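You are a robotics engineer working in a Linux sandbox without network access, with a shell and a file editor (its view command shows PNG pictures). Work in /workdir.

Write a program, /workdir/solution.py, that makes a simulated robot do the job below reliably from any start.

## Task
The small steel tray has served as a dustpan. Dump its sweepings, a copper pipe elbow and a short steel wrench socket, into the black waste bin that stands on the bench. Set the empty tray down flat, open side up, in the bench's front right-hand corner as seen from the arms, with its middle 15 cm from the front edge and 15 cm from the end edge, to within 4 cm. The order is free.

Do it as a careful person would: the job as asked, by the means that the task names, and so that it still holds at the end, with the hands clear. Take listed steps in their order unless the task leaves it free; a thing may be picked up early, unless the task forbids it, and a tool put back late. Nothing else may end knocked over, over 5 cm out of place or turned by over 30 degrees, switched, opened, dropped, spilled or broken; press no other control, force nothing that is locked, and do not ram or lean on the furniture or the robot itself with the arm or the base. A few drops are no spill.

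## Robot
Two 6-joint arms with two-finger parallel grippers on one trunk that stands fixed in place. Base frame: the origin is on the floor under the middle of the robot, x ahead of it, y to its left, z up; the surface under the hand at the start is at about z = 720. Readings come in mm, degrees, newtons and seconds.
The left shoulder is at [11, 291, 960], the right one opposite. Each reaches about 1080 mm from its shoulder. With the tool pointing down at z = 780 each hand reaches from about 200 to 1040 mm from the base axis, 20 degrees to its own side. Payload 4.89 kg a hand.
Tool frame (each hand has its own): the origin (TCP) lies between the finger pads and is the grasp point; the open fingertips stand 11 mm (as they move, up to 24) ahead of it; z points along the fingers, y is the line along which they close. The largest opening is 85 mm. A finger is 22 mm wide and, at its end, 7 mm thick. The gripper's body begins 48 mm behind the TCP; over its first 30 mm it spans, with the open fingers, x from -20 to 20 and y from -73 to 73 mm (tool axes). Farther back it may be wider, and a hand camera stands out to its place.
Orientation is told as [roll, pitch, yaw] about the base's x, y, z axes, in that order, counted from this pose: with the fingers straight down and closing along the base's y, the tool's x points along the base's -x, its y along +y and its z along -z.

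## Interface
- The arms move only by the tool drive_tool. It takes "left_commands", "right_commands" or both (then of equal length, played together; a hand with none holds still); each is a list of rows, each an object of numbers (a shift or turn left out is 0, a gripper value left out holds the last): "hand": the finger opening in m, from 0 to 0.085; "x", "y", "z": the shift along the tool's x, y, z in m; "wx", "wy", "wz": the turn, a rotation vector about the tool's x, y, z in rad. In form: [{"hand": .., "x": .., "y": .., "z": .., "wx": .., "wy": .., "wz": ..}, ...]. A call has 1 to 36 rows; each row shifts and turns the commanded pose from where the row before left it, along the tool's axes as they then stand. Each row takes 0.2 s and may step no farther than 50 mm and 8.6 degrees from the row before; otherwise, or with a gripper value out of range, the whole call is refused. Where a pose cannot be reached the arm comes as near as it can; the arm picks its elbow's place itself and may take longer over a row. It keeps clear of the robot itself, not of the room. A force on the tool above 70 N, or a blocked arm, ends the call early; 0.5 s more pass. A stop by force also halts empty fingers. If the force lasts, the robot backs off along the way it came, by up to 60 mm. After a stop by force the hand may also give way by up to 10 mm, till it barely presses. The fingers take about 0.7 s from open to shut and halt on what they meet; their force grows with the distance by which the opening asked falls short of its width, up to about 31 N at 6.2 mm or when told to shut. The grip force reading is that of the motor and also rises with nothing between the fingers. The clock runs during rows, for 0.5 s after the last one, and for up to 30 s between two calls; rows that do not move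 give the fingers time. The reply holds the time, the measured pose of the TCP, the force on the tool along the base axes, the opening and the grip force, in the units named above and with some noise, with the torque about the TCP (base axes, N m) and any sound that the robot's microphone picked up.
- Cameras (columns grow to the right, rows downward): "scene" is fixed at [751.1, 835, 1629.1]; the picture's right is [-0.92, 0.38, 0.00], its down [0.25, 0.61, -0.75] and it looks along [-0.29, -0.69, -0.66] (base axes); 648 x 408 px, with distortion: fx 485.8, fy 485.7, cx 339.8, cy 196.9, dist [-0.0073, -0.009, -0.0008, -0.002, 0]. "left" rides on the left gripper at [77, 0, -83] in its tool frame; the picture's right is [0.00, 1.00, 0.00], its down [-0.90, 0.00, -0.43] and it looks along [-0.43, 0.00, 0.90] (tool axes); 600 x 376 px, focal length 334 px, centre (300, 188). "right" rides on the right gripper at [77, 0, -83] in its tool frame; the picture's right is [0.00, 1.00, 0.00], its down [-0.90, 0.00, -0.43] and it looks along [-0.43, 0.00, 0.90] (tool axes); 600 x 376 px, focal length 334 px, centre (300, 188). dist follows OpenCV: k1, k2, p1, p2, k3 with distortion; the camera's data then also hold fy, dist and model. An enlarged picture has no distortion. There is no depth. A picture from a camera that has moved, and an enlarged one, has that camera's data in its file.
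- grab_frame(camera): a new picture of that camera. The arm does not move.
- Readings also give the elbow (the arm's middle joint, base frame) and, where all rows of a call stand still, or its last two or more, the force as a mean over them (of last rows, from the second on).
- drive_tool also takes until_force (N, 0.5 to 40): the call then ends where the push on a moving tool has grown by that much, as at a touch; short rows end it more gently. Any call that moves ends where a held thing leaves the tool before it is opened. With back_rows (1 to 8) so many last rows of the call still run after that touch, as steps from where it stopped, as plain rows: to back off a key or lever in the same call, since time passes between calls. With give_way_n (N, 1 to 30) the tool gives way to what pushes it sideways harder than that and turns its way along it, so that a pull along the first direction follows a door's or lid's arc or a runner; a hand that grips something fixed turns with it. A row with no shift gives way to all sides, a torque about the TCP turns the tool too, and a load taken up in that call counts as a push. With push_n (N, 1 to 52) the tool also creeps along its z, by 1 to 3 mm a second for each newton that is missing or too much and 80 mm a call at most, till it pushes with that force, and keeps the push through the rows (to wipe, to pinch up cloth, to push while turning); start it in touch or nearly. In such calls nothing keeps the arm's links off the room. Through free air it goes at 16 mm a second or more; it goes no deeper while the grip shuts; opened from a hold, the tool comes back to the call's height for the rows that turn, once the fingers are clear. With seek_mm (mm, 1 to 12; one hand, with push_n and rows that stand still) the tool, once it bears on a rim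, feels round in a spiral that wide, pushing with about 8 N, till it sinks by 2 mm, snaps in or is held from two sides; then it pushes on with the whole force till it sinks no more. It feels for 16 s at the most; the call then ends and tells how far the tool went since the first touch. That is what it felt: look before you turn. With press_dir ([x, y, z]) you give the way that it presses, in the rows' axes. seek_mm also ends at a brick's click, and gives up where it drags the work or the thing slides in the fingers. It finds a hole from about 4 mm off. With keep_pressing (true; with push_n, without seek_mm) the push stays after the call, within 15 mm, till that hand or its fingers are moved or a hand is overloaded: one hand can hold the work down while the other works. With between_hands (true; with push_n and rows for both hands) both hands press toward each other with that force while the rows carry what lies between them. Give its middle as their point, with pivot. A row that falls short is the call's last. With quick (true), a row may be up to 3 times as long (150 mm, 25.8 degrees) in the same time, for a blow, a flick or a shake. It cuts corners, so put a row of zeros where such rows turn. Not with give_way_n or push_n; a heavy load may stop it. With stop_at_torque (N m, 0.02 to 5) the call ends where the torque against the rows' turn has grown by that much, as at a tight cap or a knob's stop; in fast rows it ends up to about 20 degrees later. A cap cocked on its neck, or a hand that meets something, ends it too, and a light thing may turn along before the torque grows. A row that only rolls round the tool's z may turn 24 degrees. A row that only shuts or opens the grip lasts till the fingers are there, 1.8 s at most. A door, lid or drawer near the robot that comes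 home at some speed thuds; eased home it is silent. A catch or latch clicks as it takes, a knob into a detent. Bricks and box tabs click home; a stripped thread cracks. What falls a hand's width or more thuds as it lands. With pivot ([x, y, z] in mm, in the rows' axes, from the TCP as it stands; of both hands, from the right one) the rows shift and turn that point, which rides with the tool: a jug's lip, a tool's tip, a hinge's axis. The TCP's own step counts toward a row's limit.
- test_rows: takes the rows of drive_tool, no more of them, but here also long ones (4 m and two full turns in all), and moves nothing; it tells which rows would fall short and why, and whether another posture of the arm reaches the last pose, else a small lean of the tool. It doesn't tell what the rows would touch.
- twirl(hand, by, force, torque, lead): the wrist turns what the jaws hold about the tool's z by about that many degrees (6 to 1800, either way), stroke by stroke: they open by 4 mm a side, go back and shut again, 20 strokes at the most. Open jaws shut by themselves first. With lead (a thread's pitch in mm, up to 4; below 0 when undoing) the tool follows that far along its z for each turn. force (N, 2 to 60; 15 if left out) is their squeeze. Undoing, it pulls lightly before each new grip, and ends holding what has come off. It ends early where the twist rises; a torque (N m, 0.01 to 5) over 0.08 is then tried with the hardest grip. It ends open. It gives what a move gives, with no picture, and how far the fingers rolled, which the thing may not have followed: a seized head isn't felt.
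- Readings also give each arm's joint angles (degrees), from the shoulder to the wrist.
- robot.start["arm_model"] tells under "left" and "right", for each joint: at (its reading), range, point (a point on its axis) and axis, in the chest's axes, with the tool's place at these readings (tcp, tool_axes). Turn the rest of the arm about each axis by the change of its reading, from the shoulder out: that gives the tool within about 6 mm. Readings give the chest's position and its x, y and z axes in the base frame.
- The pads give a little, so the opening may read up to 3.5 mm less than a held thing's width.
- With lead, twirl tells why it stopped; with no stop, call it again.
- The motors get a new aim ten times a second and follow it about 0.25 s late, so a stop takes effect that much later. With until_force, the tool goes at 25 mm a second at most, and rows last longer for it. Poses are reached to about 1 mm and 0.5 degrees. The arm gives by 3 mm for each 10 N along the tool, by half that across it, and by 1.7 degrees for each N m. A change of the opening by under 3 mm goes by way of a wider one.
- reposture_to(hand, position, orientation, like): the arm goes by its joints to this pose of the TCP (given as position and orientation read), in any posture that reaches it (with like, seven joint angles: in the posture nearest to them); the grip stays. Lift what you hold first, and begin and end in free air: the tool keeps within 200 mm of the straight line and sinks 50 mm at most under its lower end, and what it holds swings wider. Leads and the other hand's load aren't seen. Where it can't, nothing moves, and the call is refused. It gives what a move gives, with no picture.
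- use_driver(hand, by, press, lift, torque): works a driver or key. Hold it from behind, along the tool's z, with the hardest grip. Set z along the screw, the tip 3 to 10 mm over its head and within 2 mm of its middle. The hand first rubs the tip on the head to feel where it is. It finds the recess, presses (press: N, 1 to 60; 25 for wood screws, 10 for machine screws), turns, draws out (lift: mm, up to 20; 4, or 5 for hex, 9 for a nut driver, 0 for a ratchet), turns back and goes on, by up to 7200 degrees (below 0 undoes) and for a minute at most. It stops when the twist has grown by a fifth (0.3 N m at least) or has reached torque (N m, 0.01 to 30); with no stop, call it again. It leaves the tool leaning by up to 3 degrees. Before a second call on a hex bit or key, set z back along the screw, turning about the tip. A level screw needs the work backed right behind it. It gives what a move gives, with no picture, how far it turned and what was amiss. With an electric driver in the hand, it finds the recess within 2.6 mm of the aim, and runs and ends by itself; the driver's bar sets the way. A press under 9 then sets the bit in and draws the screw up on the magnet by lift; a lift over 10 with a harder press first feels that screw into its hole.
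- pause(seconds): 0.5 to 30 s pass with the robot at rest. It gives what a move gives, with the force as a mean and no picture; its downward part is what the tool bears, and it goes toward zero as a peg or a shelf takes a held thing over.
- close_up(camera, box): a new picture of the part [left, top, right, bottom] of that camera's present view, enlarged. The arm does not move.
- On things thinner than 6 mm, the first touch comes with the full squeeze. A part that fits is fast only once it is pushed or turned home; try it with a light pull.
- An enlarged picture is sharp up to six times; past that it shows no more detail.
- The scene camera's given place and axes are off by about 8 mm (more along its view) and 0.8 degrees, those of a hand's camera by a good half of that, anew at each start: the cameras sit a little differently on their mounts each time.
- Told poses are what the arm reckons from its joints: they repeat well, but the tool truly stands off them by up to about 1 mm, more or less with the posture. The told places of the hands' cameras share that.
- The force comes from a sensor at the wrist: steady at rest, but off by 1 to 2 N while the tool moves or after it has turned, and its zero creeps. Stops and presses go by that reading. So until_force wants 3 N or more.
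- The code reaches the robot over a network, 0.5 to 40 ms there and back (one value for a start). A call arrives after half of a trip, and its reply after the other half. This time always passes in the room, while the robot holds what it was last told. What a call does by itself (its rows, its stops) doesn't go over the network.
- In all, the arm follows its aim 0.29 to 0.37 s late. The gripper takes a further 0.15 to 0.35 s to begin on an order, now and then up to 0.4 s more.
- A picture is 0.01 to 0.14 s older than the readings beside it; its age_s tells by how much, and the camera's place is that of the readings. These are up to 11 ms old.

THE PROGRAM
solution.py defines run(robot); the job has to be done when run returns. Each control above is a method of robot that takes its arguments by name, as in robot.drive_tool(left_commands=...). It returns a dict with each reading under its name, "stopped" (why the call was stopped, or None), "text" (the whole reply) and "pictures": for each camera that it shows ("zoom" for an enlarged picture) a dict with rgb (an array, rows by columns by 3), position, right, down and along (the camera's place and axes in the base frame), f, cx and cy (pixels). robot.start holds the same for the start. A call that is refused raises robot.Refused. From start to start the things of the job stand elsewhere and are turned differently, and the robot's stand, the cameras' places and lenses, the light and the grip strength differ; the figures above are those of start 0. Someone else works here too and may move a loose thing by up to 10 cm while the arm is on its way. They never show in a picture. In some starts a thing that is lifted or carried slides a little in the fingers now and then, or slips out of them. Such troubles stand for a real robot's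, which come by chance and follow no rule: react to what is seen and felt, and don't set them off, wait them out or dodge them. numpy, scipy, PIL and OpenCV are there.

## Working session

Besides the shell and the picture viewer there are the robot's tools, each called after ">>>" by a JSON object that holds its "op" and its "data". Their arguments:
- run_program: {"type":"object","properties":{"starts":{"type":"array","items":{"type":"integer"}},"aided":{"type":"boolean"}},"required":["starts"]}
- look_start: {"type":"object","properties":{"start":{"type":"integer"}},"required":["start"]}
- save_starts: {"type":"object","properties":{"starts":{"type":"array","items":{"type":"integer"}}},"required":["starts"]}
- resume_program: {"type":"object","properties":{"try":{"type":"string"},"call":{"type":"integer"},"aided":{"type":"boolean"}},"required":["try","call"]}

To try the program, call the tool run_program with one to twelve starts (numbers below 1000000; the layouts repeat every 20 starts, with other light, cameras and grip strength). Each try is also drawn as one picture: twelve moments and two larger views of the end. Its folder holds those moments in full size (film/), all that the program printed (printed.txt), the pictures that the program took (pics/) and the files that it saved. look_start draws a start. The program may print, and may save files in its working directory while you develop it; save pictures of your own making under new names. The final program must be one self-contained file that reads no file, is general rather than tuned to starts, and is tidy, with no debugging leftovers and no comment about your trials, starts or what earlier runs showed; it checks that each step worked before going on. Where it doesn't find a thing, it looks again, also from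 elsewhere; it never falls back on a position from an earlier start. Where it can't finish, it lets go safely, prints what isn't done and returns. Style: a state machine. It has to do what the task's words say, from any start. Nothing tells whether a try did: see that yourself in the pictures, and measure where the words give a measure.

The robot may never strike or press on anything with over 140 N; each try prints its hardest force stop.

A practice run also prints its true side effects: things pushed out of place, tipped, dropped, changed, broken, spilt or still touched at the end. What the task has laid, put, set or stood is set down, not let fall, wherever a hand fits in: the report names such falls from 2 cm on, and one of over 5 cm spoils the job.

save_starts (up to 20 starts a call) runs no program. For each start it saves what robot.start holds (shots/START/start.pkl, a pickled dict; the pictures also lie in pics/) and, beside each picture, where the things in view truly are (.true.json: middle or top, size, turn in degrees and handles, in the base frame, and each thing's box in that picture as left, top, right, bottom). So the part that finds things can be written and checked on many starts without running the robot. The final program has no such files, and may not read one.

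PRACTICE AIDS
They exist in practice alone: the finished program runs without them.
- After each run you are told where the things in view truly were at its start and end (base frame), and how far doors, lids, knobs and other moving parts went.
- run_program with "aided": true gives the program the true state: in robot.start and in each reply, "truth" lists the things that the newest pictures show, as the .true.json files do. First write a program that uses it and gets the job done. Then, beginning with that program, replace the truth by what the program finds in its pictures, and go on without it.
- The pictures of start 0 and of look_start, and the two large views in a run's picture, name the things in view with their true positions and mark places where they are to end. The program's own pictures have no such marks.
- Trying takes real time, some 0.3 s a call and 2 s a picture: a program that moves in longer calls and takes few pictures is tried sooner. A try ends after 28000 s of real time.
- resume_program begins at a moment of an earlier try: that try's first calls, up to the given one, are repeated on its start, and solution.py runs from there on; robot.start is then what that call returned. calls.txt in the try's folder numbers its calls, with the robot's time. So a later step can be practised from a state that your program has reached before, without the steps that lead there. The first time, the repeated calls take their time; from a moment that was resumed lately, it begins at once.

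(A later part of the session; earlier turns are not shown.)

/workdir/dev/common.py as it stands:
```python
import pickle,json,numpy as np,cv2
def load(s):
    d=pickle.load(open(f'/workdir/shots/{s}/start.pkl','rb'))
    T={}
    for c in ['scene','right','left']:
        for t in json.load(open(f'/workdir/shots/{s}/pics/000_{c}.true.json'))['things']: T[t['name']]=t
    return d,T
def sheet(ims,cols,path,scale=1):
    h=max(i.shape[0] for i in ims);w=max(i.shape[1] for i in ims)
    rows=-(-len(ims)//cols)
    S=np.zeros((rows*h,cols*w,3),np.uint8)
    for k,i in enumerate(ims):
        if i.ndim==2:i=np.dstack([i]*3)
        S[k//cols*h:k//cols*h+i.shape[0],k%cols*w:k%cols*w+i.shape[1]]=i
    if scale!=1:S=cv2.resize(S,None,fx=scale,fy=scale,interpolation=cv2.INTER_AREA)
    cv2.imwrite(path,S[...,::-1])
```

View /workdir/dev/all_right.png

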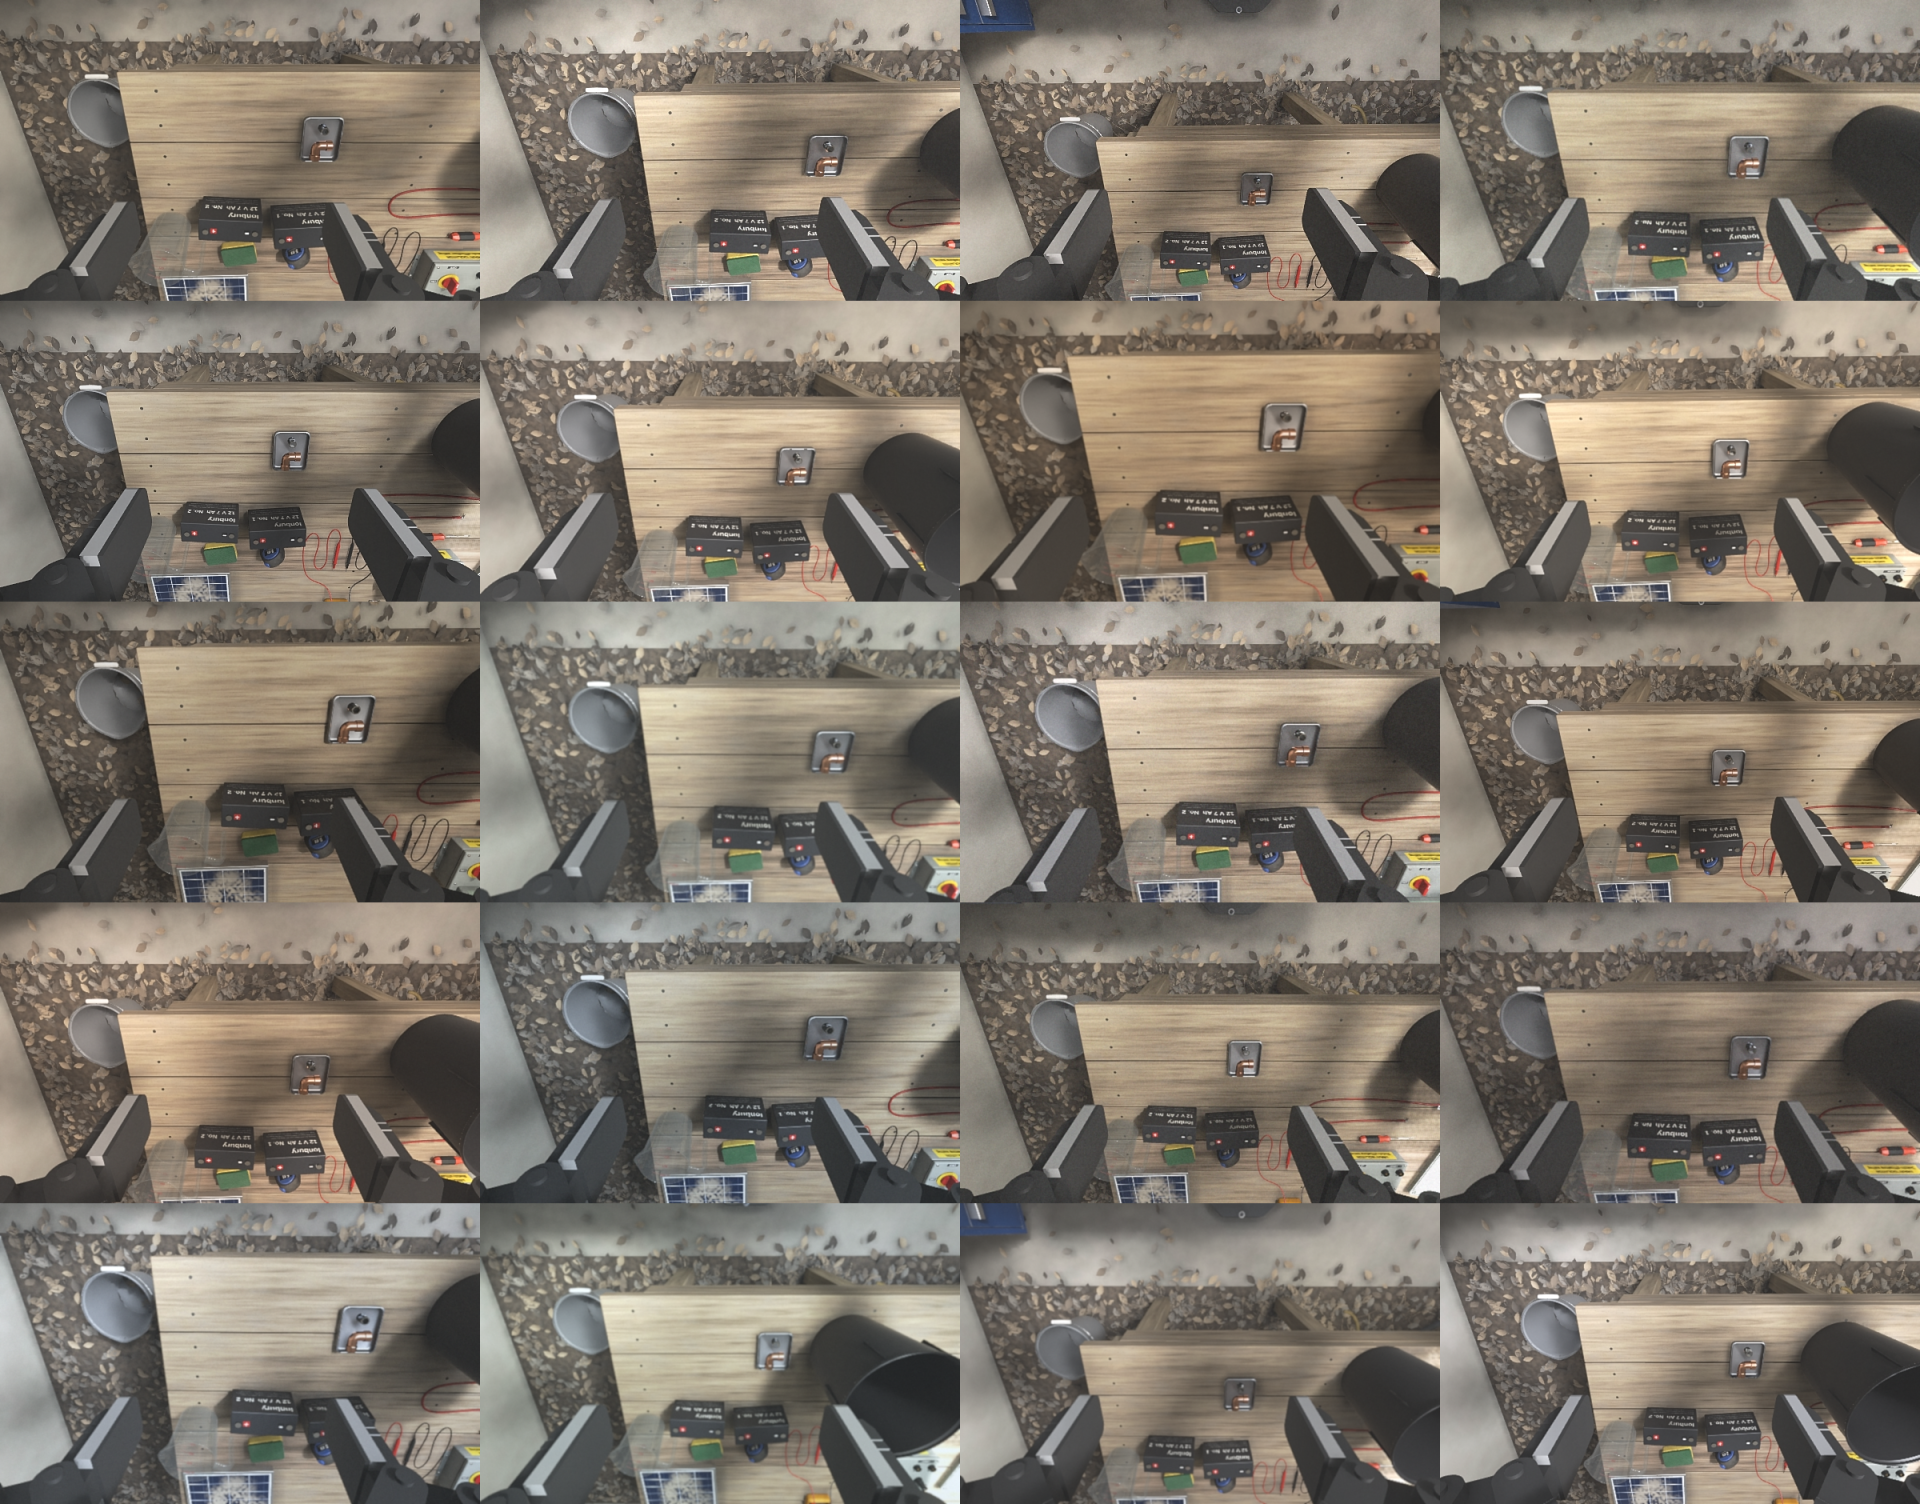

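View /workdir/dev/all_scene.png

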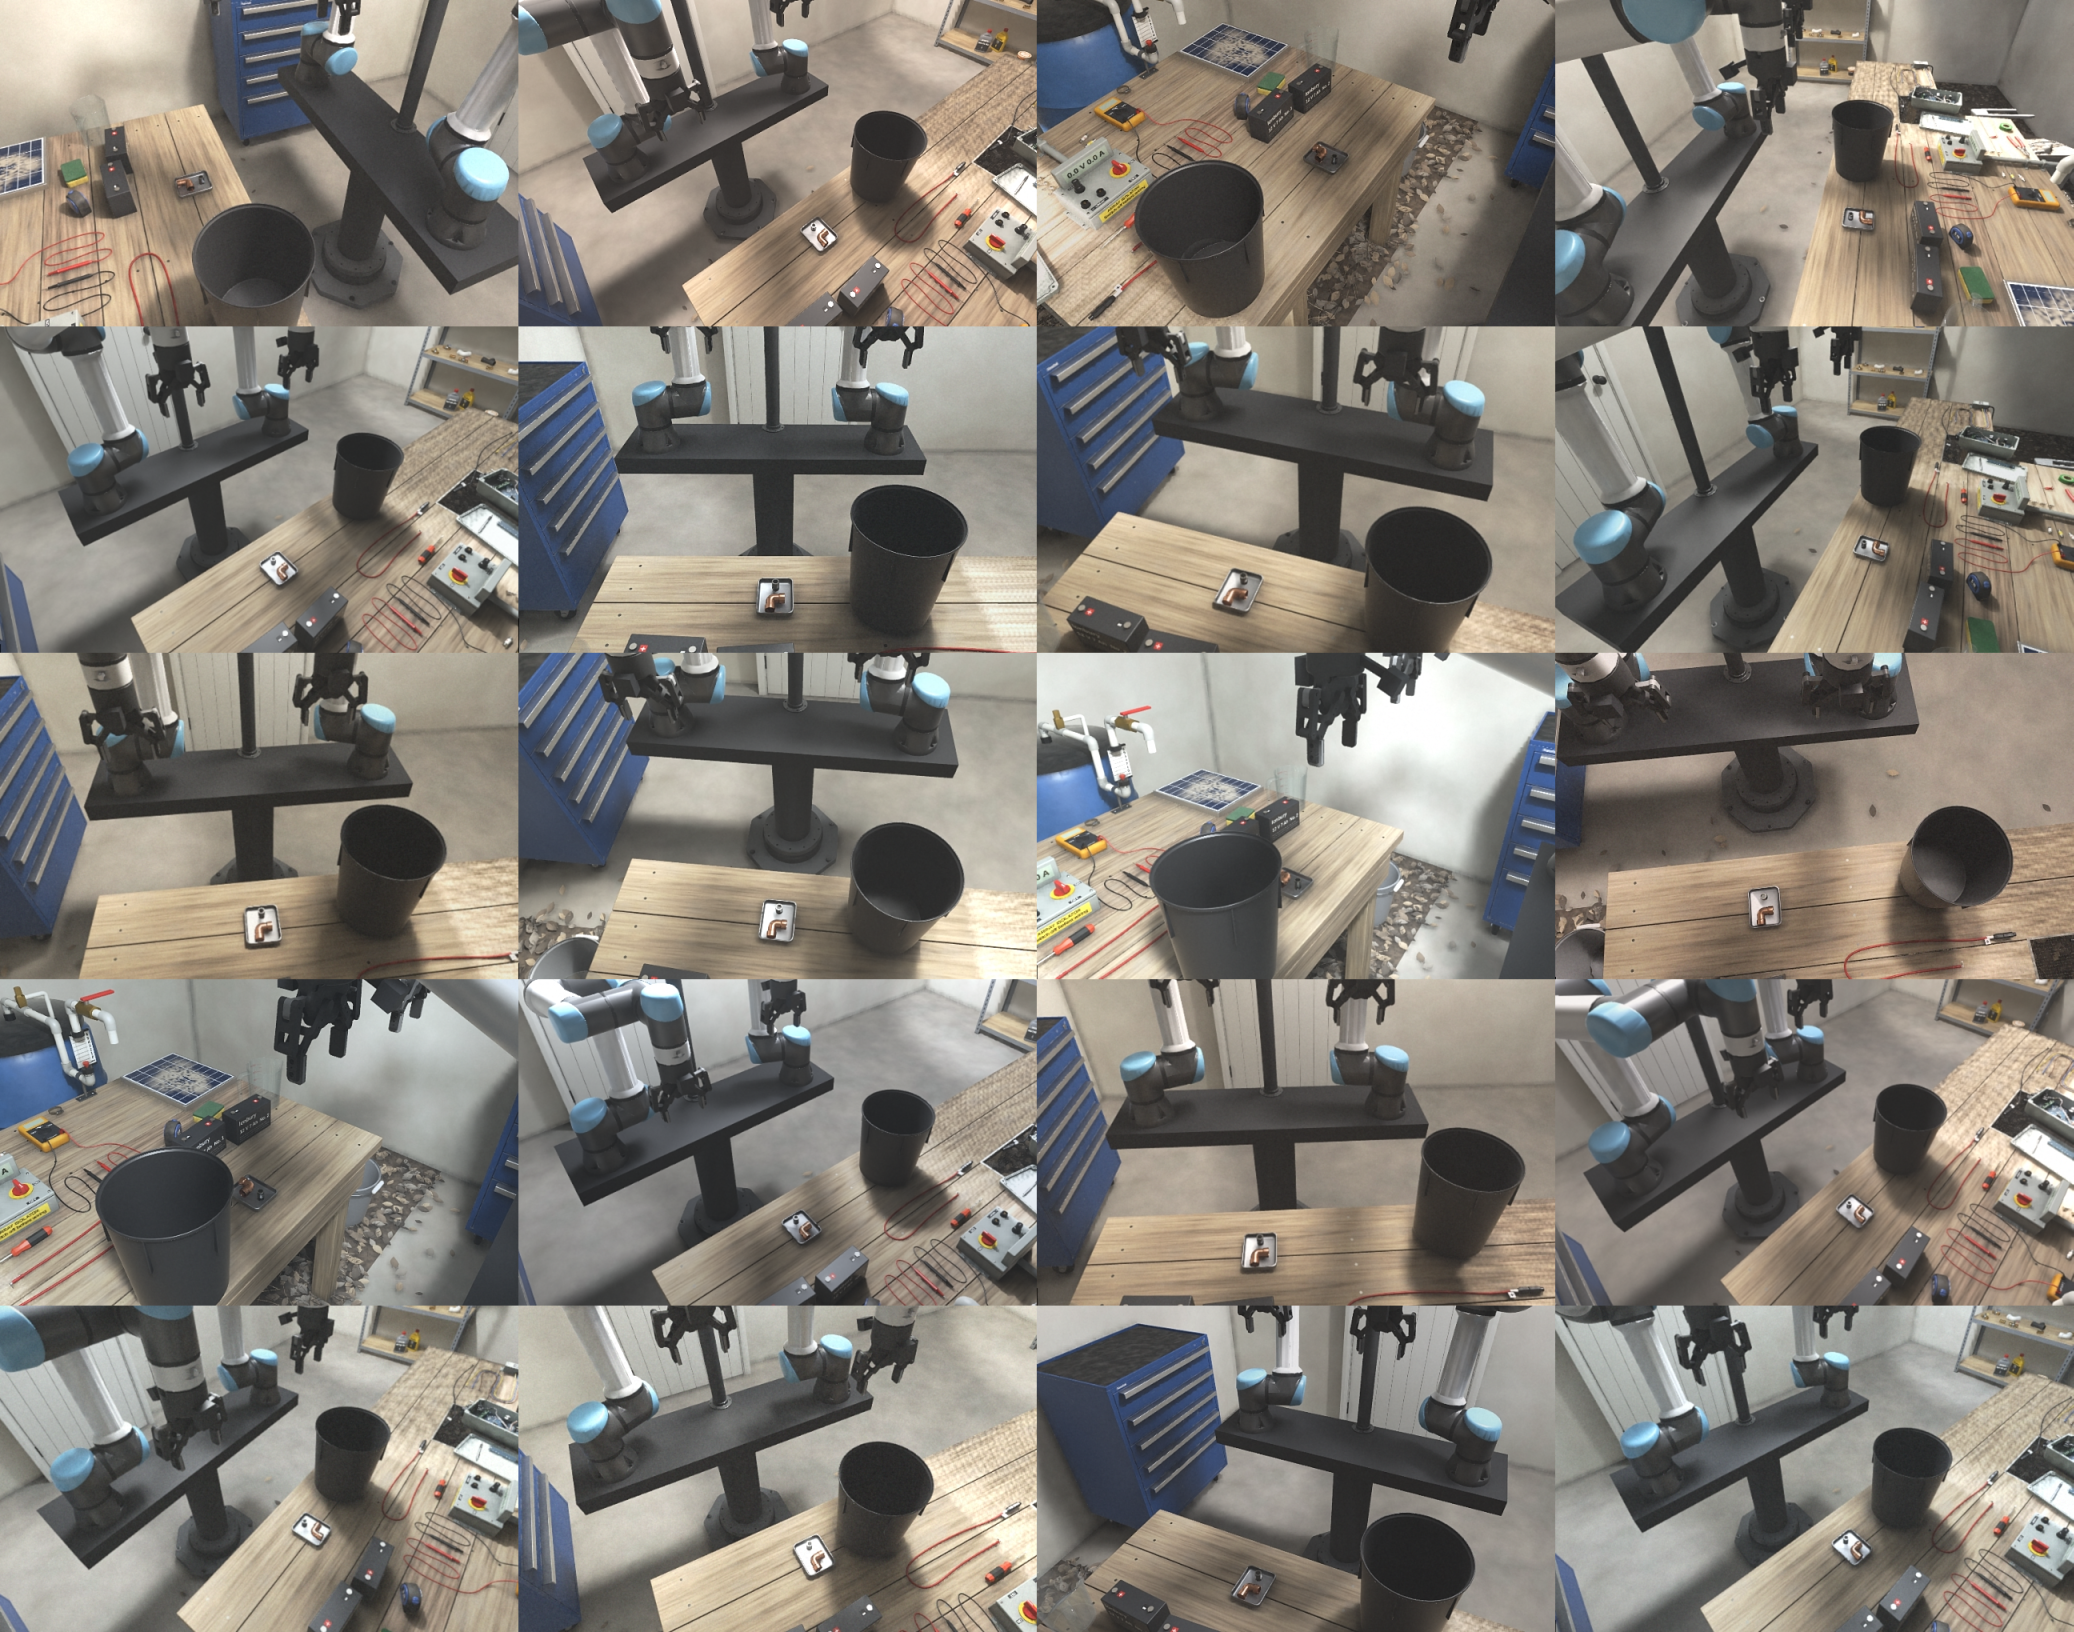

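```bash
cd /workdir; cat > dev/base.py <<'E'
import numpy as np, cv2, pickle, os, time
from scipy.spatial.transform import Rotation as Rot
DOWN=np.diag([-1.,1.,-1.])
def rot(axis,deg): 
    a=np.array(axis,float); return Rot.from_rotvec(a/np.linalg.norm(a)*np.radians(deg)).as_matrix()
class Arm:
    def __init__(s,robot,side,st): s.robot=robot; s.side=side; s.st=st
    @property
    def r(s): return s.st['last']
    def pose(s):
        return np.array(s.r[s.side+'_position']), Rot.from_euler('xyz',s.r[s.side+'_orientation'],degrees=True).as_matrix()@DOWN
    def drive(s,rows,**kw):
        r=s.robot.drive_tool(**{s.side+'_commands':rows},**kw); s.st['last']=r
        print('t',r['time_s'],s.side,*[r[s.side+'_'+k] for k in ['position','orientation','force','ft_torque','gripper_width','grip_force']],r['stopped'],list(r['pictures']), r.get('sound'))
        return r
    def rows(s,ways,step=40,turn=8,hand=None):
        p,R=s.pose(); rows=[]
        for q,Q in ways:
            q=np.array(q,float)
            if Q is None: Q=R
            w=Rot.from_matrix(R.T@Q).as_rotvec()
            n=int(max(1,np.ceil(np.linalg.norm(q-p)/step),np.ceil(np.degrees(np.linalg.norm(w))/turn)))
            d=(q-p)/n
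            for i in range(n):
                l=R.T@d/1000
                row=dict(x=l[0],y=l[1],z=l[2],wx=w[0]/n,wy=w[1]/n,wz=w[2]/n)
                if hand is not None: row['hand']=hand/1000
                rows.append({k:float(v) for k,v in row.items()}); R=R@Rot.from_rotvec(w/n).as_matrix()
            p=q
        return rows
    def go(s,ways,step=40,turn=8,hand=None,**kw):
        rows=s.rows(ways,step,turn,hand)
        for i in range(0,len(rows),36):
            r=s.drive(rows[i:i+36],**kw)
            if r['stopped']: break
        return r
def truth(r,name):
    for t in r['truth']['things'] if isinstance(r['truth'],dict) else r['truth']:
        if name in t['name']: return t
E
cat dev/base.py > solution.py; cat >> solution.py <<'E'
def run(robot):
    print(os.getcwd())
    st={'last':robot.start}
    A=Arm(robot,'right',st)
    print(robot.start['truth'])
    c=np.array(truth(robot.start,'tray')['centre'])
    r=A.go([(c+[0,0,150],DOWN)])
    print(r.keys()); print(r['text'])
    r=robot.grab_frame(camera='right'); print(r.keys(), r['text'])
    r=robot.close_up(camera='right',box=[180,50,420,230]); print(r.keys(), r['text'], {k:(v if k!='rgb' else v.shape) for k,v in r['pictures']['zoom'].items()})
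    c=np.array(truth(r,'tray')['centre'])
    A.go([(c+[-60,-45,50],rot([0,1,0],-35)@DOWN)])
    r=robot.grab_frame(camera='right')
    A.go([(c+[0,-45,50],DOWN)],hand=20)
    r=robot.grab_frame(camera='right')
    print(r['truth'])
    r=robot.pause(seconds=0.5); print(r['text'])
    A.go([(c+[-14,-44,40],DOWN)],hand=20)
    r=A.go([(c+[-14,-44,5],DOWN)],step=3,until_force=4)
    print(r['text'])
    r=robot.grab_frame(camera='right')
    p,R=A.pose()
    A.go([(p+[0,0,2.5],DOWN)])
    A.drive([{'hand':0.0}])
    r=robot.grab_frame(camera='right'); print(r['truth'])
    A.go([(p+[0,0,40],DOWN)],step=8)
    r=robot.pause(seconds=0.5); print(r['text'])
    r=robot.grab_frame(camera='right'); print(r['truth'])
    r=robot.grab_frame(camera='scene')
    b=truth(r,'tray')['box']; cx,cy=(b[0]+b[2])/2,(b[1]+b[3])/2
    robot.close_up(camera='scene',box=[cx-60,cy-50,cx+60,cy+30])
    r=robot.pause(seconds=5); print(r['text'])
    r=robot.grab_frame(camera='right'); print(r['truth'])
    print(robot.test_rows(right_commands=[{'y':0.9}]))
    r=A.go([(p+[0,0,-5],DOWN)],step=3,until_force=4)
    A.drive([{'hand':0.02}])
    A.go([(p+[0,0,100],DOWN)])
E
```

```text
(no output)
```

>>> {"op": "run_program", "data": {"starts": [0], "aided": true}}

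```text
start 0: the program crashed; ended at 16 s after 18 calls; force stops 0; side effects: screw tray is still touched; picture: runs/002_start0/film.png
truly, at the start (base frame, mm): copper elbow middle [684.0, -70.0, 736.0], turned -90.0 degrees; waste bin middle [620.0, 411.0, 855.0], turned -18.0 degrees; socket middle [632.0, -70.0, 738.0], turned -90.0 degrees; screw tray middle [660.0, -70.0, 728.0], turned -90.0 degrees; plank bench top top [990.0, 90.0, 720.0], turned -90.0 degrees
truly, at the end (base frame, mm): copper elbow middle [684.0, -70.0, 774.0], turned -90.0 degrees; waste bin middle [620.0, 411.0, 855.0], turned -18.0 degrees; socket middle [632.0, -70.0, 775.0], turned -90.0 degrees; screw tray middle [660.0, -70.0, 765.0], turned -90.0 degrees; plank bench top top [990.0, 90.0, 720.0], turned -90.0 degrees; sealed battery No. 1 middle [880.0, -100.0, 770.0], turned -86.0 degrees; sealed battery No. 2 middle [860.0, -280.0, 770.0], turned -93.0 degrees; tape measure middle [1000.0, -100.0, 753.0], turned -60.0 degrees; sponge middle [1010.0, -260.0, 736.0]; measuring jug middle [930.0, -430.0, 792.0], turned 70.0 degrees; red test probe middle [1042.0, 108.0, 726.0], turned -90.0 degrees; red test lead middle [1057.0, 59.0, 727.0]
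 -0.07, -1.6]
right_ft_torque: [-0.06, 0.05, -0.02]
right_gripper_width: 2.8
right_grip_force: 25.7
right_joint angles: [15.9, 37.7, 0.0, 95.2, 133.0, 89.9, 16.1]
right_elbow: [307.9, -342.1, 1296.0]
chest position: [0.1, -0.1, 960.0]
chest axes: [[1.0, 0.0, 0.0], [0.0, 1.0, 0.0], [0.0, 0.0, 1.0]]
[{'name': 'copper elbow', 'centre': [684.0, -70.0, 774.0], 'size': [48.0, 48.0, 25.0], 'yaw': -90.0, 'tilt': 1, 'foot_top_z': [761.0, 787.0]}, {'name': 'waste bin', 'centre': [620.0, 411.0, 855.0], 'size': [240.0, 240.0, 270.0], 'yaw': -18.0, 'tilt': 0, 'foot_top_z': [720.0, 990.0]}, {'name': 'socket', 'centre': [632.0, -70.0, 775.0], 'size': [19.0, 18.0, 28.0], 'yaw': -90.0, 'tilt': 1, 'foot_top_z': [761.0, 789.0]}, {'name': 'screw tray', 'centre': [660.0, -70.0, 765.0], 'size': [90.0, 110.0, 16.0], 'yaw': -90.0, 'tilt': 1, 'foot_top_z': [756.0, 774.0]}, {'name': 'plank bench top', 'top': [990.0, 90.0, 720.0], 'size': [1210.0, 950.0], 'yaw': -90.0}, {'name': 'sealed battery No. 1', 'centre': [880.0, -100.0, 770.0], 'size': [151.0, 65.0, 100.0], 'yaw': -86.0, 'tilt': 0, 'foot_top_z': [720.0, 820.0]}, {'name': 'sealed battery No. 2', 'centre': [860.0, -280.0, 770.0], 'size': [151.0, 65.0, 100.0], 'yaw': -93.0, 'tilt': 0, 'foot_top_z': [720.0, 820.0]}, {'name': 'tape measure', 'centre': [1000.0, -100.0, 753.0], 'size': [72.0, 32.0, 67.0], 'yaw': -60.0, 'tilt': 1, 'foot_top_z': [720.0, 787.0]}, {'name': 'sponge', 'centre': [1010.0, -260.0, 736.0], 'corners': [[1047.0, -299.0, 723.0], [1032.0, -211.0, 723.0], [973.0, -221.0, 723.0], [988.0, -309.0, 737.0]], 'top_z': 752.0}, {'name': 'measuring jug', 'centre': [930.0, -430.0, 792.0], 'size': [173.0, 120.0, 145.0], 'yaw': 70.0, 'tilt': 0, 'foot_top_z': [720.0, 865.0], 'handles': [[957.0, -355.0, 800.0]]}, {'name': 'red test probe', 'centre':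 [1042.0, 108.0, 726.0], 'size': [13.0, 13.0, 125.0], 'yaw': -90.0, 'tilt': 91, 'foot_top_z': [718.0, 734.0]}, {'name': 'red test lead', 'centre': [1057.0, 59.0, 727.0], 'corners': [[1254.0, 114.0, 765.0], [1254.0, 114.0, 765.0], [929.0, 97.0, 722.0], [942.0, 23.0, 722.0]], 'top_z': 777.0}]
Traceback (most recent call last):
  File "solution.py", line 69, in run
    b=truth(r,'tray')['box']; cx,cy=(b[0]+b[2])/2,(b[1]+b[3])/2
      ~~~~~~~~~~~~~~~^^^^^^^
KeyError: 'box'
```

```bash
cd /workdir; cut -c1-420 runs/002_start0/printed.txt | grep -v '^left_\|^chest' | head -120; ls runs/002_start0 runs/002_start0/pics; cat runs/002_start0/calls.txt | cut -c1-200
```

```text
/workdir/runs/002_start0
[{'name': 'copper elbow', 'centre': [684.0, -70.0, 736.0], 'size': [48.0, 48.0, 25.0], 'yaw': -90.0, 'tilt': 0, 'foot_top_z': [724.0, 749.0]}, {'name': 'waste bin', 'centre': [620.0, 411.0, 855.0], 'size': [240.0, 240.0, 270.0], 'yaw': -18.0, 'tilt': 0, 'foot_top_z': [720.0, 990.0]}, {'name': 'socket', 'centre': [632.0, -70.0, 738.0], 'size': [19.0, 18.0, 28.0], 'yaw': -90.0, 'tilt': 0, 'foot_top_z': [724.0, 752.0]},
t 2.9 right [659.8, -69.0, 878.0] [-0.2, 0.1, 0.0] [0.5, -0.1, -0.1] [0.03, 0.07, 0.01] 85.1 0.0 None [] None
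dict_keys(['stopped', 'text', 'time_s', 'left_position', 'left_orientation', 'left_force', 'left_ft_torque', 'left_gripper_width', 'left_grip_force', 'left_joint angles', 'left_elbow', 'right_position', 'right_orientation', 'right_force', 'right_ft_torque', 'right_gripper_width', 'right_grip_force', 'right_joint angles', 'right_elbow', "right joints allow a turn about the tool's z of", 'chest position', 'chest axes',
time_s: 2.9
right_position: [659.8, -69.0, 878.0]
right_orientation: [-0.2, 0.1, 0.0]
right_force: [0.5, -0.1, -0.1]
right_ft_torque: [0.03, 0.07, 0.01]
right_gripper_width: 85.1
right_grip_force: 0.0
right_joint angles: [19.3, 34.4, 0.0, 84.7, 118.9, 90.1, 19.3]
right_elbow: [284.0, -334.1, 1311.0]
right joints allow a turn about the tool's z of: [150.0, -190.0]
dict_keys(['stopped', 'text', 'taken', 'truth', 'pictures']) taken
dict_keys(['stopped', 'text', '2.09 times; it has an f, cx and cy of its own', 'truth', 'pictures']) 2.09 times; it has an f, cx and cy of its own {'position': array([583.2, -68.9, 960.3]), 'right': array([-8.0e-04,  1.0e+00, -3.4e-03]), 'down': array([0.9034, 0.0021, 0.4287]), 'along': array([ 0.4287, -0.0028, -0.9034]), 'f': 696.7, 'cx': 300.0, 'cy': 288.3, 'age_s': 0.034, 'rgb': (376, 600, 3)}
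t 4.7 right [600.6, -114.6, 778.7] [0.4, -35.2, 0.0] [1.2, -1.5, -1.3] [0.2, 0.04, 0.15] 85.1 0.1 None [] None
t 6.4 right [659.7, -115.5, 777.2] [-0.1, 0.0, -0.2] [0.2, -0.3, 0.0] [0.03, 0.03, 0.0] 20.4 0.0 None [] None
[{'name': 'copper elbow', 'centre': [684.0, -70.0, 736.0], 'size': [48.0, 48.0, 25.0], 'yaw': -90.0, 'tilt': 0, 'foot_top_z': [724.0, 749.0]}, {'name': 'waste bin', 'centre': [620.0, 411.0, 855.0], 'size': [240.0, 240.0, 270.0], 'yaw': -18.0, 'tilt': 0, 'foot_top_z': [720.0, 990.0]}, {'name': 'socket', 'centre': [632.0, -70.0, 738.0], 'size': [19.0, 18.0, 28.0], 'yaw': -90.0, 'tilt': 0, 'foot_top_z': [724.0, 752.0]},
time_s: 7.4
right_position: [659.9, -115.6, 777.2]
right_orientation: [-0.1, -0.1, -0.2]
right_force: [0.1, 0.0, 0.1]
right_mean force: [0.0, -0.15, 0.19]
right_ft_torque: [-0.01, 0.01, -0.01]
right_gripper_width: 20.4
right_grip_force: 0.0
right_joint angles: [15.5, 39.9, 0.0, 93.1, 133.0, 90.1, 15.6]
right_elbow: [321.0, -340.9, 1285.8]
t 8.3 right [645.9, -113.8, 768.1] [-0.1, -0.1, -0.2] [0.3, -0.4, 0.1] [0.06, 0.03, 0.02] 20.4 0.1 None [] None
t 10.7 right [646.6, -113.7, 748.5] [-0.1, 0.0, 0.3] [0.6, 0.2, 0.8] [-0.05, 0.04, -0.01] 20.4 0.0 stopped in row 9 (right hand): the force on the tool changed by as much as was asked; the commanded pose now lies on the row's line, as far along as the tool got [] None
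time_s: 10.7
right_position: [646.6, -113.7, 748.5]
right_orientation: [-0.1, 0.0, 0.3]
right_force: [0.6, 0.2, 0.8]
right_ft_torque: [-0.05, 0.04, -0.01]
right_gripper_width: 20.4
right_grip_force: 0.0
right_joint angles: [15.9, 41.5, 0.0, 95.7, 137.2, 90.1, 15.6]
right_elbow: [329.0, -336.0, 1277.8]
right joints allow a turn about the tool's z of: [160.0, -190.0]
stopped in row 9 (right hand): the force on the tool changed by as much as was asked; the commanded pose now lies on the row's line, as far along as the tool got
t 11.6 right [646.5, -114.0, 750.7] [0.1, 0.4, -0.2] [0.2, 0.0, -0.1] [0.01, -0.01, -0.03] 20.4 0.0 None [] None
t 12.8 right [646.5, -114.0, 750.8] [0.1, 0.4, -0.1] [-0.1, 0.0, -0.4] [0.0, 0.0, 0.0] 2.8 25.5 None [] None
[{'name': 'copper elbow', 'centre': [684.0, -71.0, 736.0], 'size': [48.0, 48.0, 25.0], 'yaw': -90.0, 'tilt': 0, 'foot_top_z': [724.0, 749.0]}, {'name': 'waste bin', 'centre': [620.0, 411.0, 855.0], 'size': [240.0, 240.0, 270.0], 'yaw': -18.0, 'tilt': 0, 'foot_top_z': [720.0, 990.0]}, {'name': 'socket', 'centre': [632.0, -71.0, 738.0], 'size': [19.0, 18.0, 28.0], 'yaw': -90.0, 'tilt': 0, 'foot_top_z': [724.0, 752.0]},
t 14.6 right [646.1, -113.5, 788.3] [0.2, -0.1, -0.2] [0.2, 0.0, -1.7] [-0.07, 0.07, -0.03] 2.8 26.2 None [] None
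time_s: 15.6
right_position: [646.2, -113.5, 788.3]
right_orientation: [0.2, -0.1, -0.2]
right_force: [0.0, -0.1, -1.6]
right_mean force: [0.14, -0.07, -1.6]
right_ft_torque: [-0.06, 0.05, -0.02]
right_gripper_width: 2.8
right_grip_force: 25.7
right_joint angles: [15.9, 37.7, 0.0, 95.2, 133.0, 89.9, 16.1]
right_elbow: [307.9, -342.1, 1296.0]
[{'name': 'copper elbow', 'centre': [684.0, -70.0, 774.0], 'size': [48.0, 48.0, 25.0], 'yaw': -90.0, 'tilt': 1, 'foot_top_z': [761.0, 787.0]}, {'name': 'waste bin', 'centre': [620.0, 411.0, 855.0], 'size': [240.0, 240.0, 270.0], 'yaw': -18.0, 'tilt': 0, 'foot_top_z': [720.0, 990.0]}, {'name': 'socket', 'centre': [632.0, -70.0, 775.0], 'size': [19.0, 18.0, 28.0], 'yaw': -90.0, 'tilt': 1, 'foot_top_z': [761.0, 789.0]},
Traceback (most recent call last):
  File "solution.py", line 69, in run
    b=truth(r,'tray')['box']; cx,cy=(b[0]+b[2])/2,(b[1]+b[3])/2
      ~~~~~~~~~~~~~~~^^^^^^^
KeyError: 'box'
runs/002_start0:
calls.txt
film
film.png
pics
printed.txt
solution.py

runs/002_start0/pics:
000_left.json
000_left.png
000_right.json
000_right.png
000_scene.json
000_scene.png
002_right.json
002_right.png
003_zoom.json
003_zoom.png
005_right.json
005_right.png
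008_right.json
008_right.png
012_right.json
012_right.png
016_right.json
016_right.png
019_right.json
019_right.png
020_scene.json
020_scene.png
1 2.9 s drive_tool
2 2.9 s grab_frame
3 3.0 s close_up
4 4.7 s drive_tool
5 4.7 s grab_frame
6 6.4 s drive_tool
7 6.4 s grab_frame
8 7.4 s pause
9 8.3 s drive_tool
10 10.7 s drive_tool
11 10.7 s grab_frame
12 11.6 s drive_tool
13 12.8 s drive_tool
14 12.9 s grab_frame
15 14.6 s drive_tool
16 15.6 s pause
17 15.6 s grab_frame
18 15.7 s grab_frame
```

```bash
cd /workdir/dev; cat > show.py <<'E'
import sys,glob
from common import *
d=sys.argv[1]; pat=sys.argv[2] if len(sys.argv)>2 else '*'
fs=[f for f in sorted(glob.glob(f'/workdir/runs/{d}*/pics/{pat}.png')) if '/000_' not in f]
ims=[]
for f in fs:
    i=cv2.imread(f)[...,::-1].copy(); cv2.putText(i,f.split('/')[-3][:3]+' '+f.split('/')[-1],(5,18),0,0.6,(255,255,0),2); ims.append(i)
sheet(ims,int(sys.argv[3]) if len(sys.argv)>3 else 3,'/workdir/dev/show.png',float(sys.argv[4]) if len(sys.argv)>4 else 1)
E
python3 show.py 002 '*' 3
```

```text
(no output)
```

View /workdir/dev/show.png

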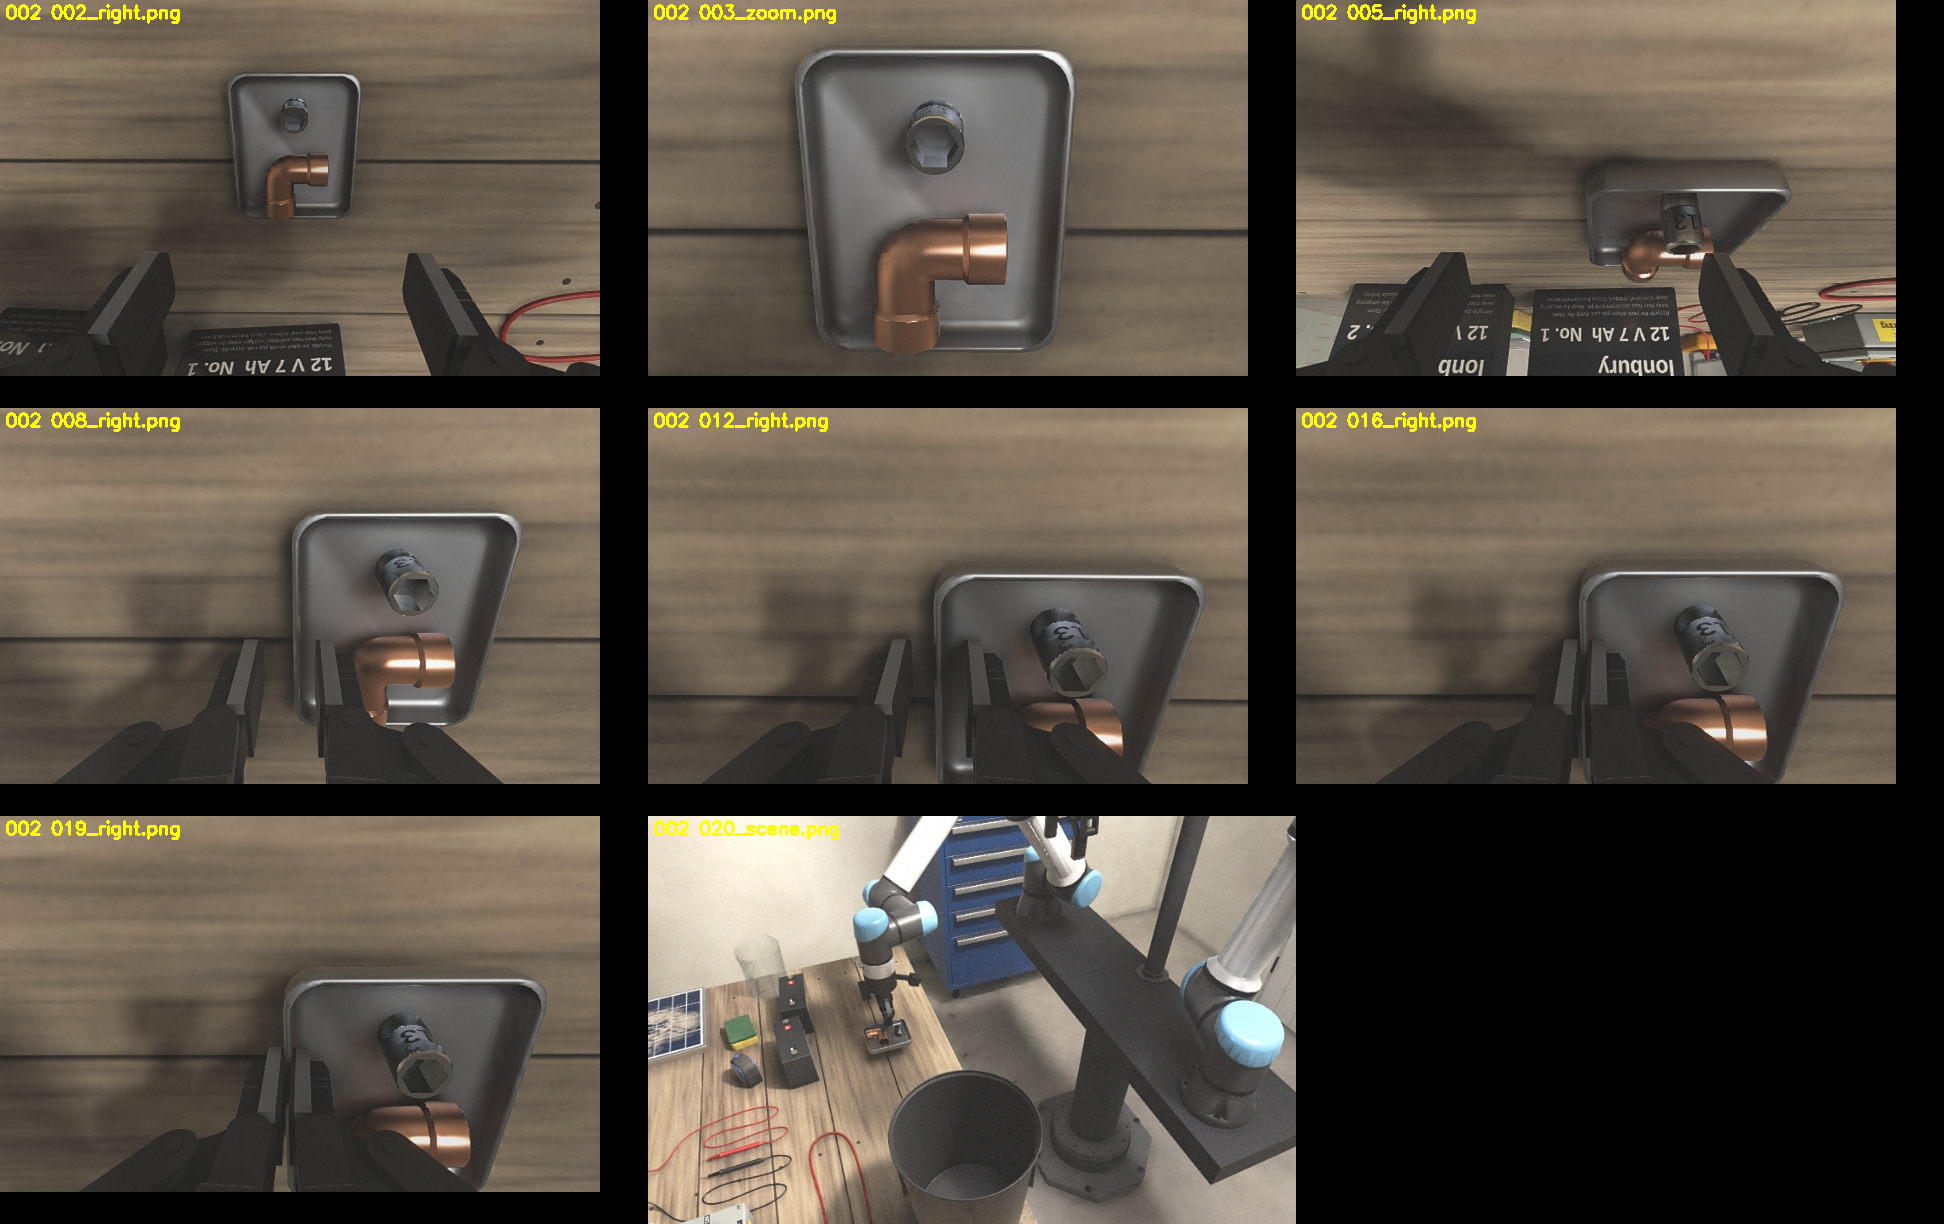

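```bash
cd /workdir/dev; cat > kin.py <<'E'
import numpy as np, cv2
from scipy.spatial.transform import Rotation as Rot
DOWN=np.diag([-1.,1.,-1.]); UP=np.array([0,0,1.])
def turn(axis,deg): return cv2.Rodrigues(np.asarray(axis,float)*np.radians(deg))[0]
def rotvec(R): return cv2.Rodrigues(R)[0].ravel()
def heading(deg): return np.array([np.cos(np.radians(deg)),np.sin(np.radians(deg)),0.])
class Kin:
    def __init__(s,start,side):
        m=start['arm_model'][side]
        s.used=[i for i,a in enumerate(m['axis']) if np.any(a)]
        C=np.array(start['chest axes']); o=np.array(start['chest position'])
        s.at=np.array(m['at'])[s.used]; s.range=np.array(m['range'])[s.used]
        s.axes=np.array(m['axis'])[s.used]@C; s.points=np.vstack([np.array(m['point'])[s.used],m['tcp']])@C+o
        s.tool=(np.array(m['tool_axes'])@C).T
    def fk(s,q):
        R=np.eye(3); P=[s.points[0]]; A=[]
        for i in range(6):
            A.append(R@s.axes[i]); R=R@turn(s.axes[i],q[i]-s.at[i]); P.append(P[-1]+R@(s.points[i+1]-s.points[i]))
        return np.array(P),np.array(A),R@s.tool
    def ik(s,q,p,R):
        for _ in range(12):
            P,A,T=s.fk(q)
            e=np.r_[(p-P[-1])/300,rotvec(R@T.T)]
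            if np.abs(e).max()<0.003: return q,P
            J=np.hstack([np.cross(A,P[-1]-P[:-1])/300,A]).T
            q=q+np.degrees(np.linalg.solve(J.T@J+1e-3*np.eye(6),J.T@e))
        return None,None
def between(a,b,step,ang):
    (p,R),(q,Q)=a,b
    w=rotvec(R.T@Q); n=int(max(1,np.ceil(np.linalg.norm(q-p)/step),np.ceil(np.degrees(np.linalg.norm(w))/ang)))
    return [(p+(q-p)*t,R@cv2.Rodrigues(w*t)[0]) for t in np.arange(1,n+1)/n]
def bin_gap(pts,b):
    r=np.linalg.norm(pts[:,:2]-b[:2],axis=1)-122; h=pts[:,2]-990
    return np.hypot(np.maximum(r,0),np.maximum(h,0))+np.minimum(np.maximum(r,h),0)
HAND=np.array([[0,0,5,20],[0,0,-25,32],[0,30,-65,32],[0,-30,-65,32],[0,0,-110,48],[0,0,-150,45],[0,0,-195,45],[0,0,-242,52],[0,0,-270,45],[80,0,-95,35]],float)
def spheres(P,p,R):
    out=[np.c_[p+HAND[:,:3]@R.T,HAND[:,3]]]
    for a,b,r,e in [(2,3,50,0),(3,4,50,0.3),(4,5,50,0.3)]:
        t=np.linspace(-e,1,6)[:,None]; out.append(np.c_[P[a]+t*(P[b]-P[a]),np.full(6,r)])
    return np.vstack(out)
def follow(K,q,poses,b):
    gap=1e9; marg=1e9
    for a,c in zip(poses,poses[1:]):
        for p,R in between(a,c,80,15):
            q,P=K.ik(q,p,R)
            if q is None: return None,-1e3,-1e3
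            S=spheres(P,p,R); gap=min(gap,(bin_gap(S,b)-S[:,3]).min())
            marg=min(marg,(q-K.range[:,0]).min(),(K.range[:,1]-q).min(),q[4]-15,q[2]-12)
    return q,gap,marg
def pour(b,az,sgn,tilts=(0,30,60,90,110,130),hs=(60,45,35,40,65,105),off=(35,20,0,0,10,20)):
    d=heading(az); y=sgn*d; R0=np.c_[np.cross(y,-UP),y,-UP]
    lip=np.array([0,sgn*88,14.]); out=[]
    for t,h,o in zip(tilts,hs,off):
        R=turn(np.cross(UP,d),t)@R0
        out.append((np.r_[b[:2],990+h]+o*d-R@lip,R))
    return out
E
cat > t1.py <<'E'
from common import *; from kin import *
import time
for s in range(20):
    d,T=load(s); b=np.array(T['waste bin']['centre']); c=np.array(T['screw tray']['centre'])
    print(s,b[:2],c[:2])
    for side in ['right','left']:
        K=Kin(d,side); p0=np.array(d[side+'_position']); t0=time.time()
        o=[]
        for az in range(90,331,20):
            W=pour(b,az,1)
            q,g,m=follow(K,K.at,[(p0,DOWN),W[0]],b)
            if q is None: continue
            K.range[5]=[-999,999]
            q,g,m=follow(K,q,W,b)
            if q is not None and m>3 and g>0:o.append(f'{az}:{g:.0f}/{m:.0f}')
        G=[]
        for w in [(0,-44),(0,44),(-54,0)]:
            Rg=DOWN if w[0]==0 else turn(UP,90)@DOWN
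            q,g,m=follow(K,K.at,[(p0,DOWN),(np.r_[c[:2]+w,1080],Rg),(np.r_[c[:2]+w,750],Rg)],b); G.append(round(g))
        print('  ',side,G,*o)
E
python3 t1.py
```

```text
0 [620. 411.] [660. -70.]
   right [343, 255, 307]
   left [152, 74, 116] 90:53/21 110:53/6 290:40/19
1 [684. 309.] [710. -20.]
   right [190, 102, 156]
   left [9, -48, -28] 90:53/10
2 [700. 435.] [710. -20.]
   right [315, 227, 283]
   left [135, 50, 98] 90:53/19
3 [633. 330.] [660.  30.]
   right [161, 74, 127]
   left [-20, -48, -48] 90:53/14 270:35/10
4 [619. 389.] [660. -70.]
   right [321, 233, 285]
   left [133, 52, 94] 90:53/20 110:53/4 270:35/5 290:37/18
5 [716. 313.] [710.  30.]
   right [143, 55, 115]
   left [-33, -48, -43] 90:53/9
6 [628. 385.] [660. -20.]
   right [266, 179, 232]
   left [85, -2, 43] 90:53/19 110:53/3 270:33/5 290:29/12
7 [565. 373.] [610.  30.]
   right [206, 119, 169]
   left [25, -48, -19] 90:53/21 110:53/7 270:45/8 290:53/24 310:43/15
8 [581. 288.] [610. -20.]
   right [169, 82, 135]
   left [-11, -48, -48] 90:54/13 270:49/15 290:35/12
9 [671. 309.] [710.  30.]
   right [142, 55, 105]
   left [-39, -48, -48] 90:53/11 270:12/4
10 [654. 220.] [710. -70.]
   right [155, 69, 116]
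   left [-21, -48, -48] 90:53/3
11 [620. 527.] [660.  30.]
   right [359, 271, 323]
   left [178, 92, 136] 90:53/29 110:53/15 290:38/10
12 [656. 320.] [710.  30.]
   right [155, 69, 116]
   left [-26, -48, -48] 90:53/12 270:28/10
13 [633. 400.] [660. -20.]
   right [281, 193, 247]
   left [100, 13, 59] 90:53/20 110:53/4 270:30/4 290:28/12
14 [563. 507.] [610. -20.]
   right [389, 301, 353]
   left [207, 120, 162] 90:53/32 110:53/18 290:51/12 310:53/27 330:32/5
15 [623. 344.] [660.  30.]
   right [176, 89, 140]
   left [-5, -48, -42] 90:53/16 270:37/9
16 [582. 229.] [610. -20.]
   right [110, 23, 76]
   left [-48, -48, -48] 90:53/7 270:44/19
17 [607. 227.] [610.  30.]
   right [57, -31, 30]
   left [-48, -48, -48] 90:53/6 270:28/13
18 [655. 320.] [710. -70.]
   right [254, 167, 216]
   left [71, -14, 25] 90:53/12 270:28/10
19 [651. 180.] [660. -70.]
   right [110, 22, 80]
   left [-48, -48, -48]
```

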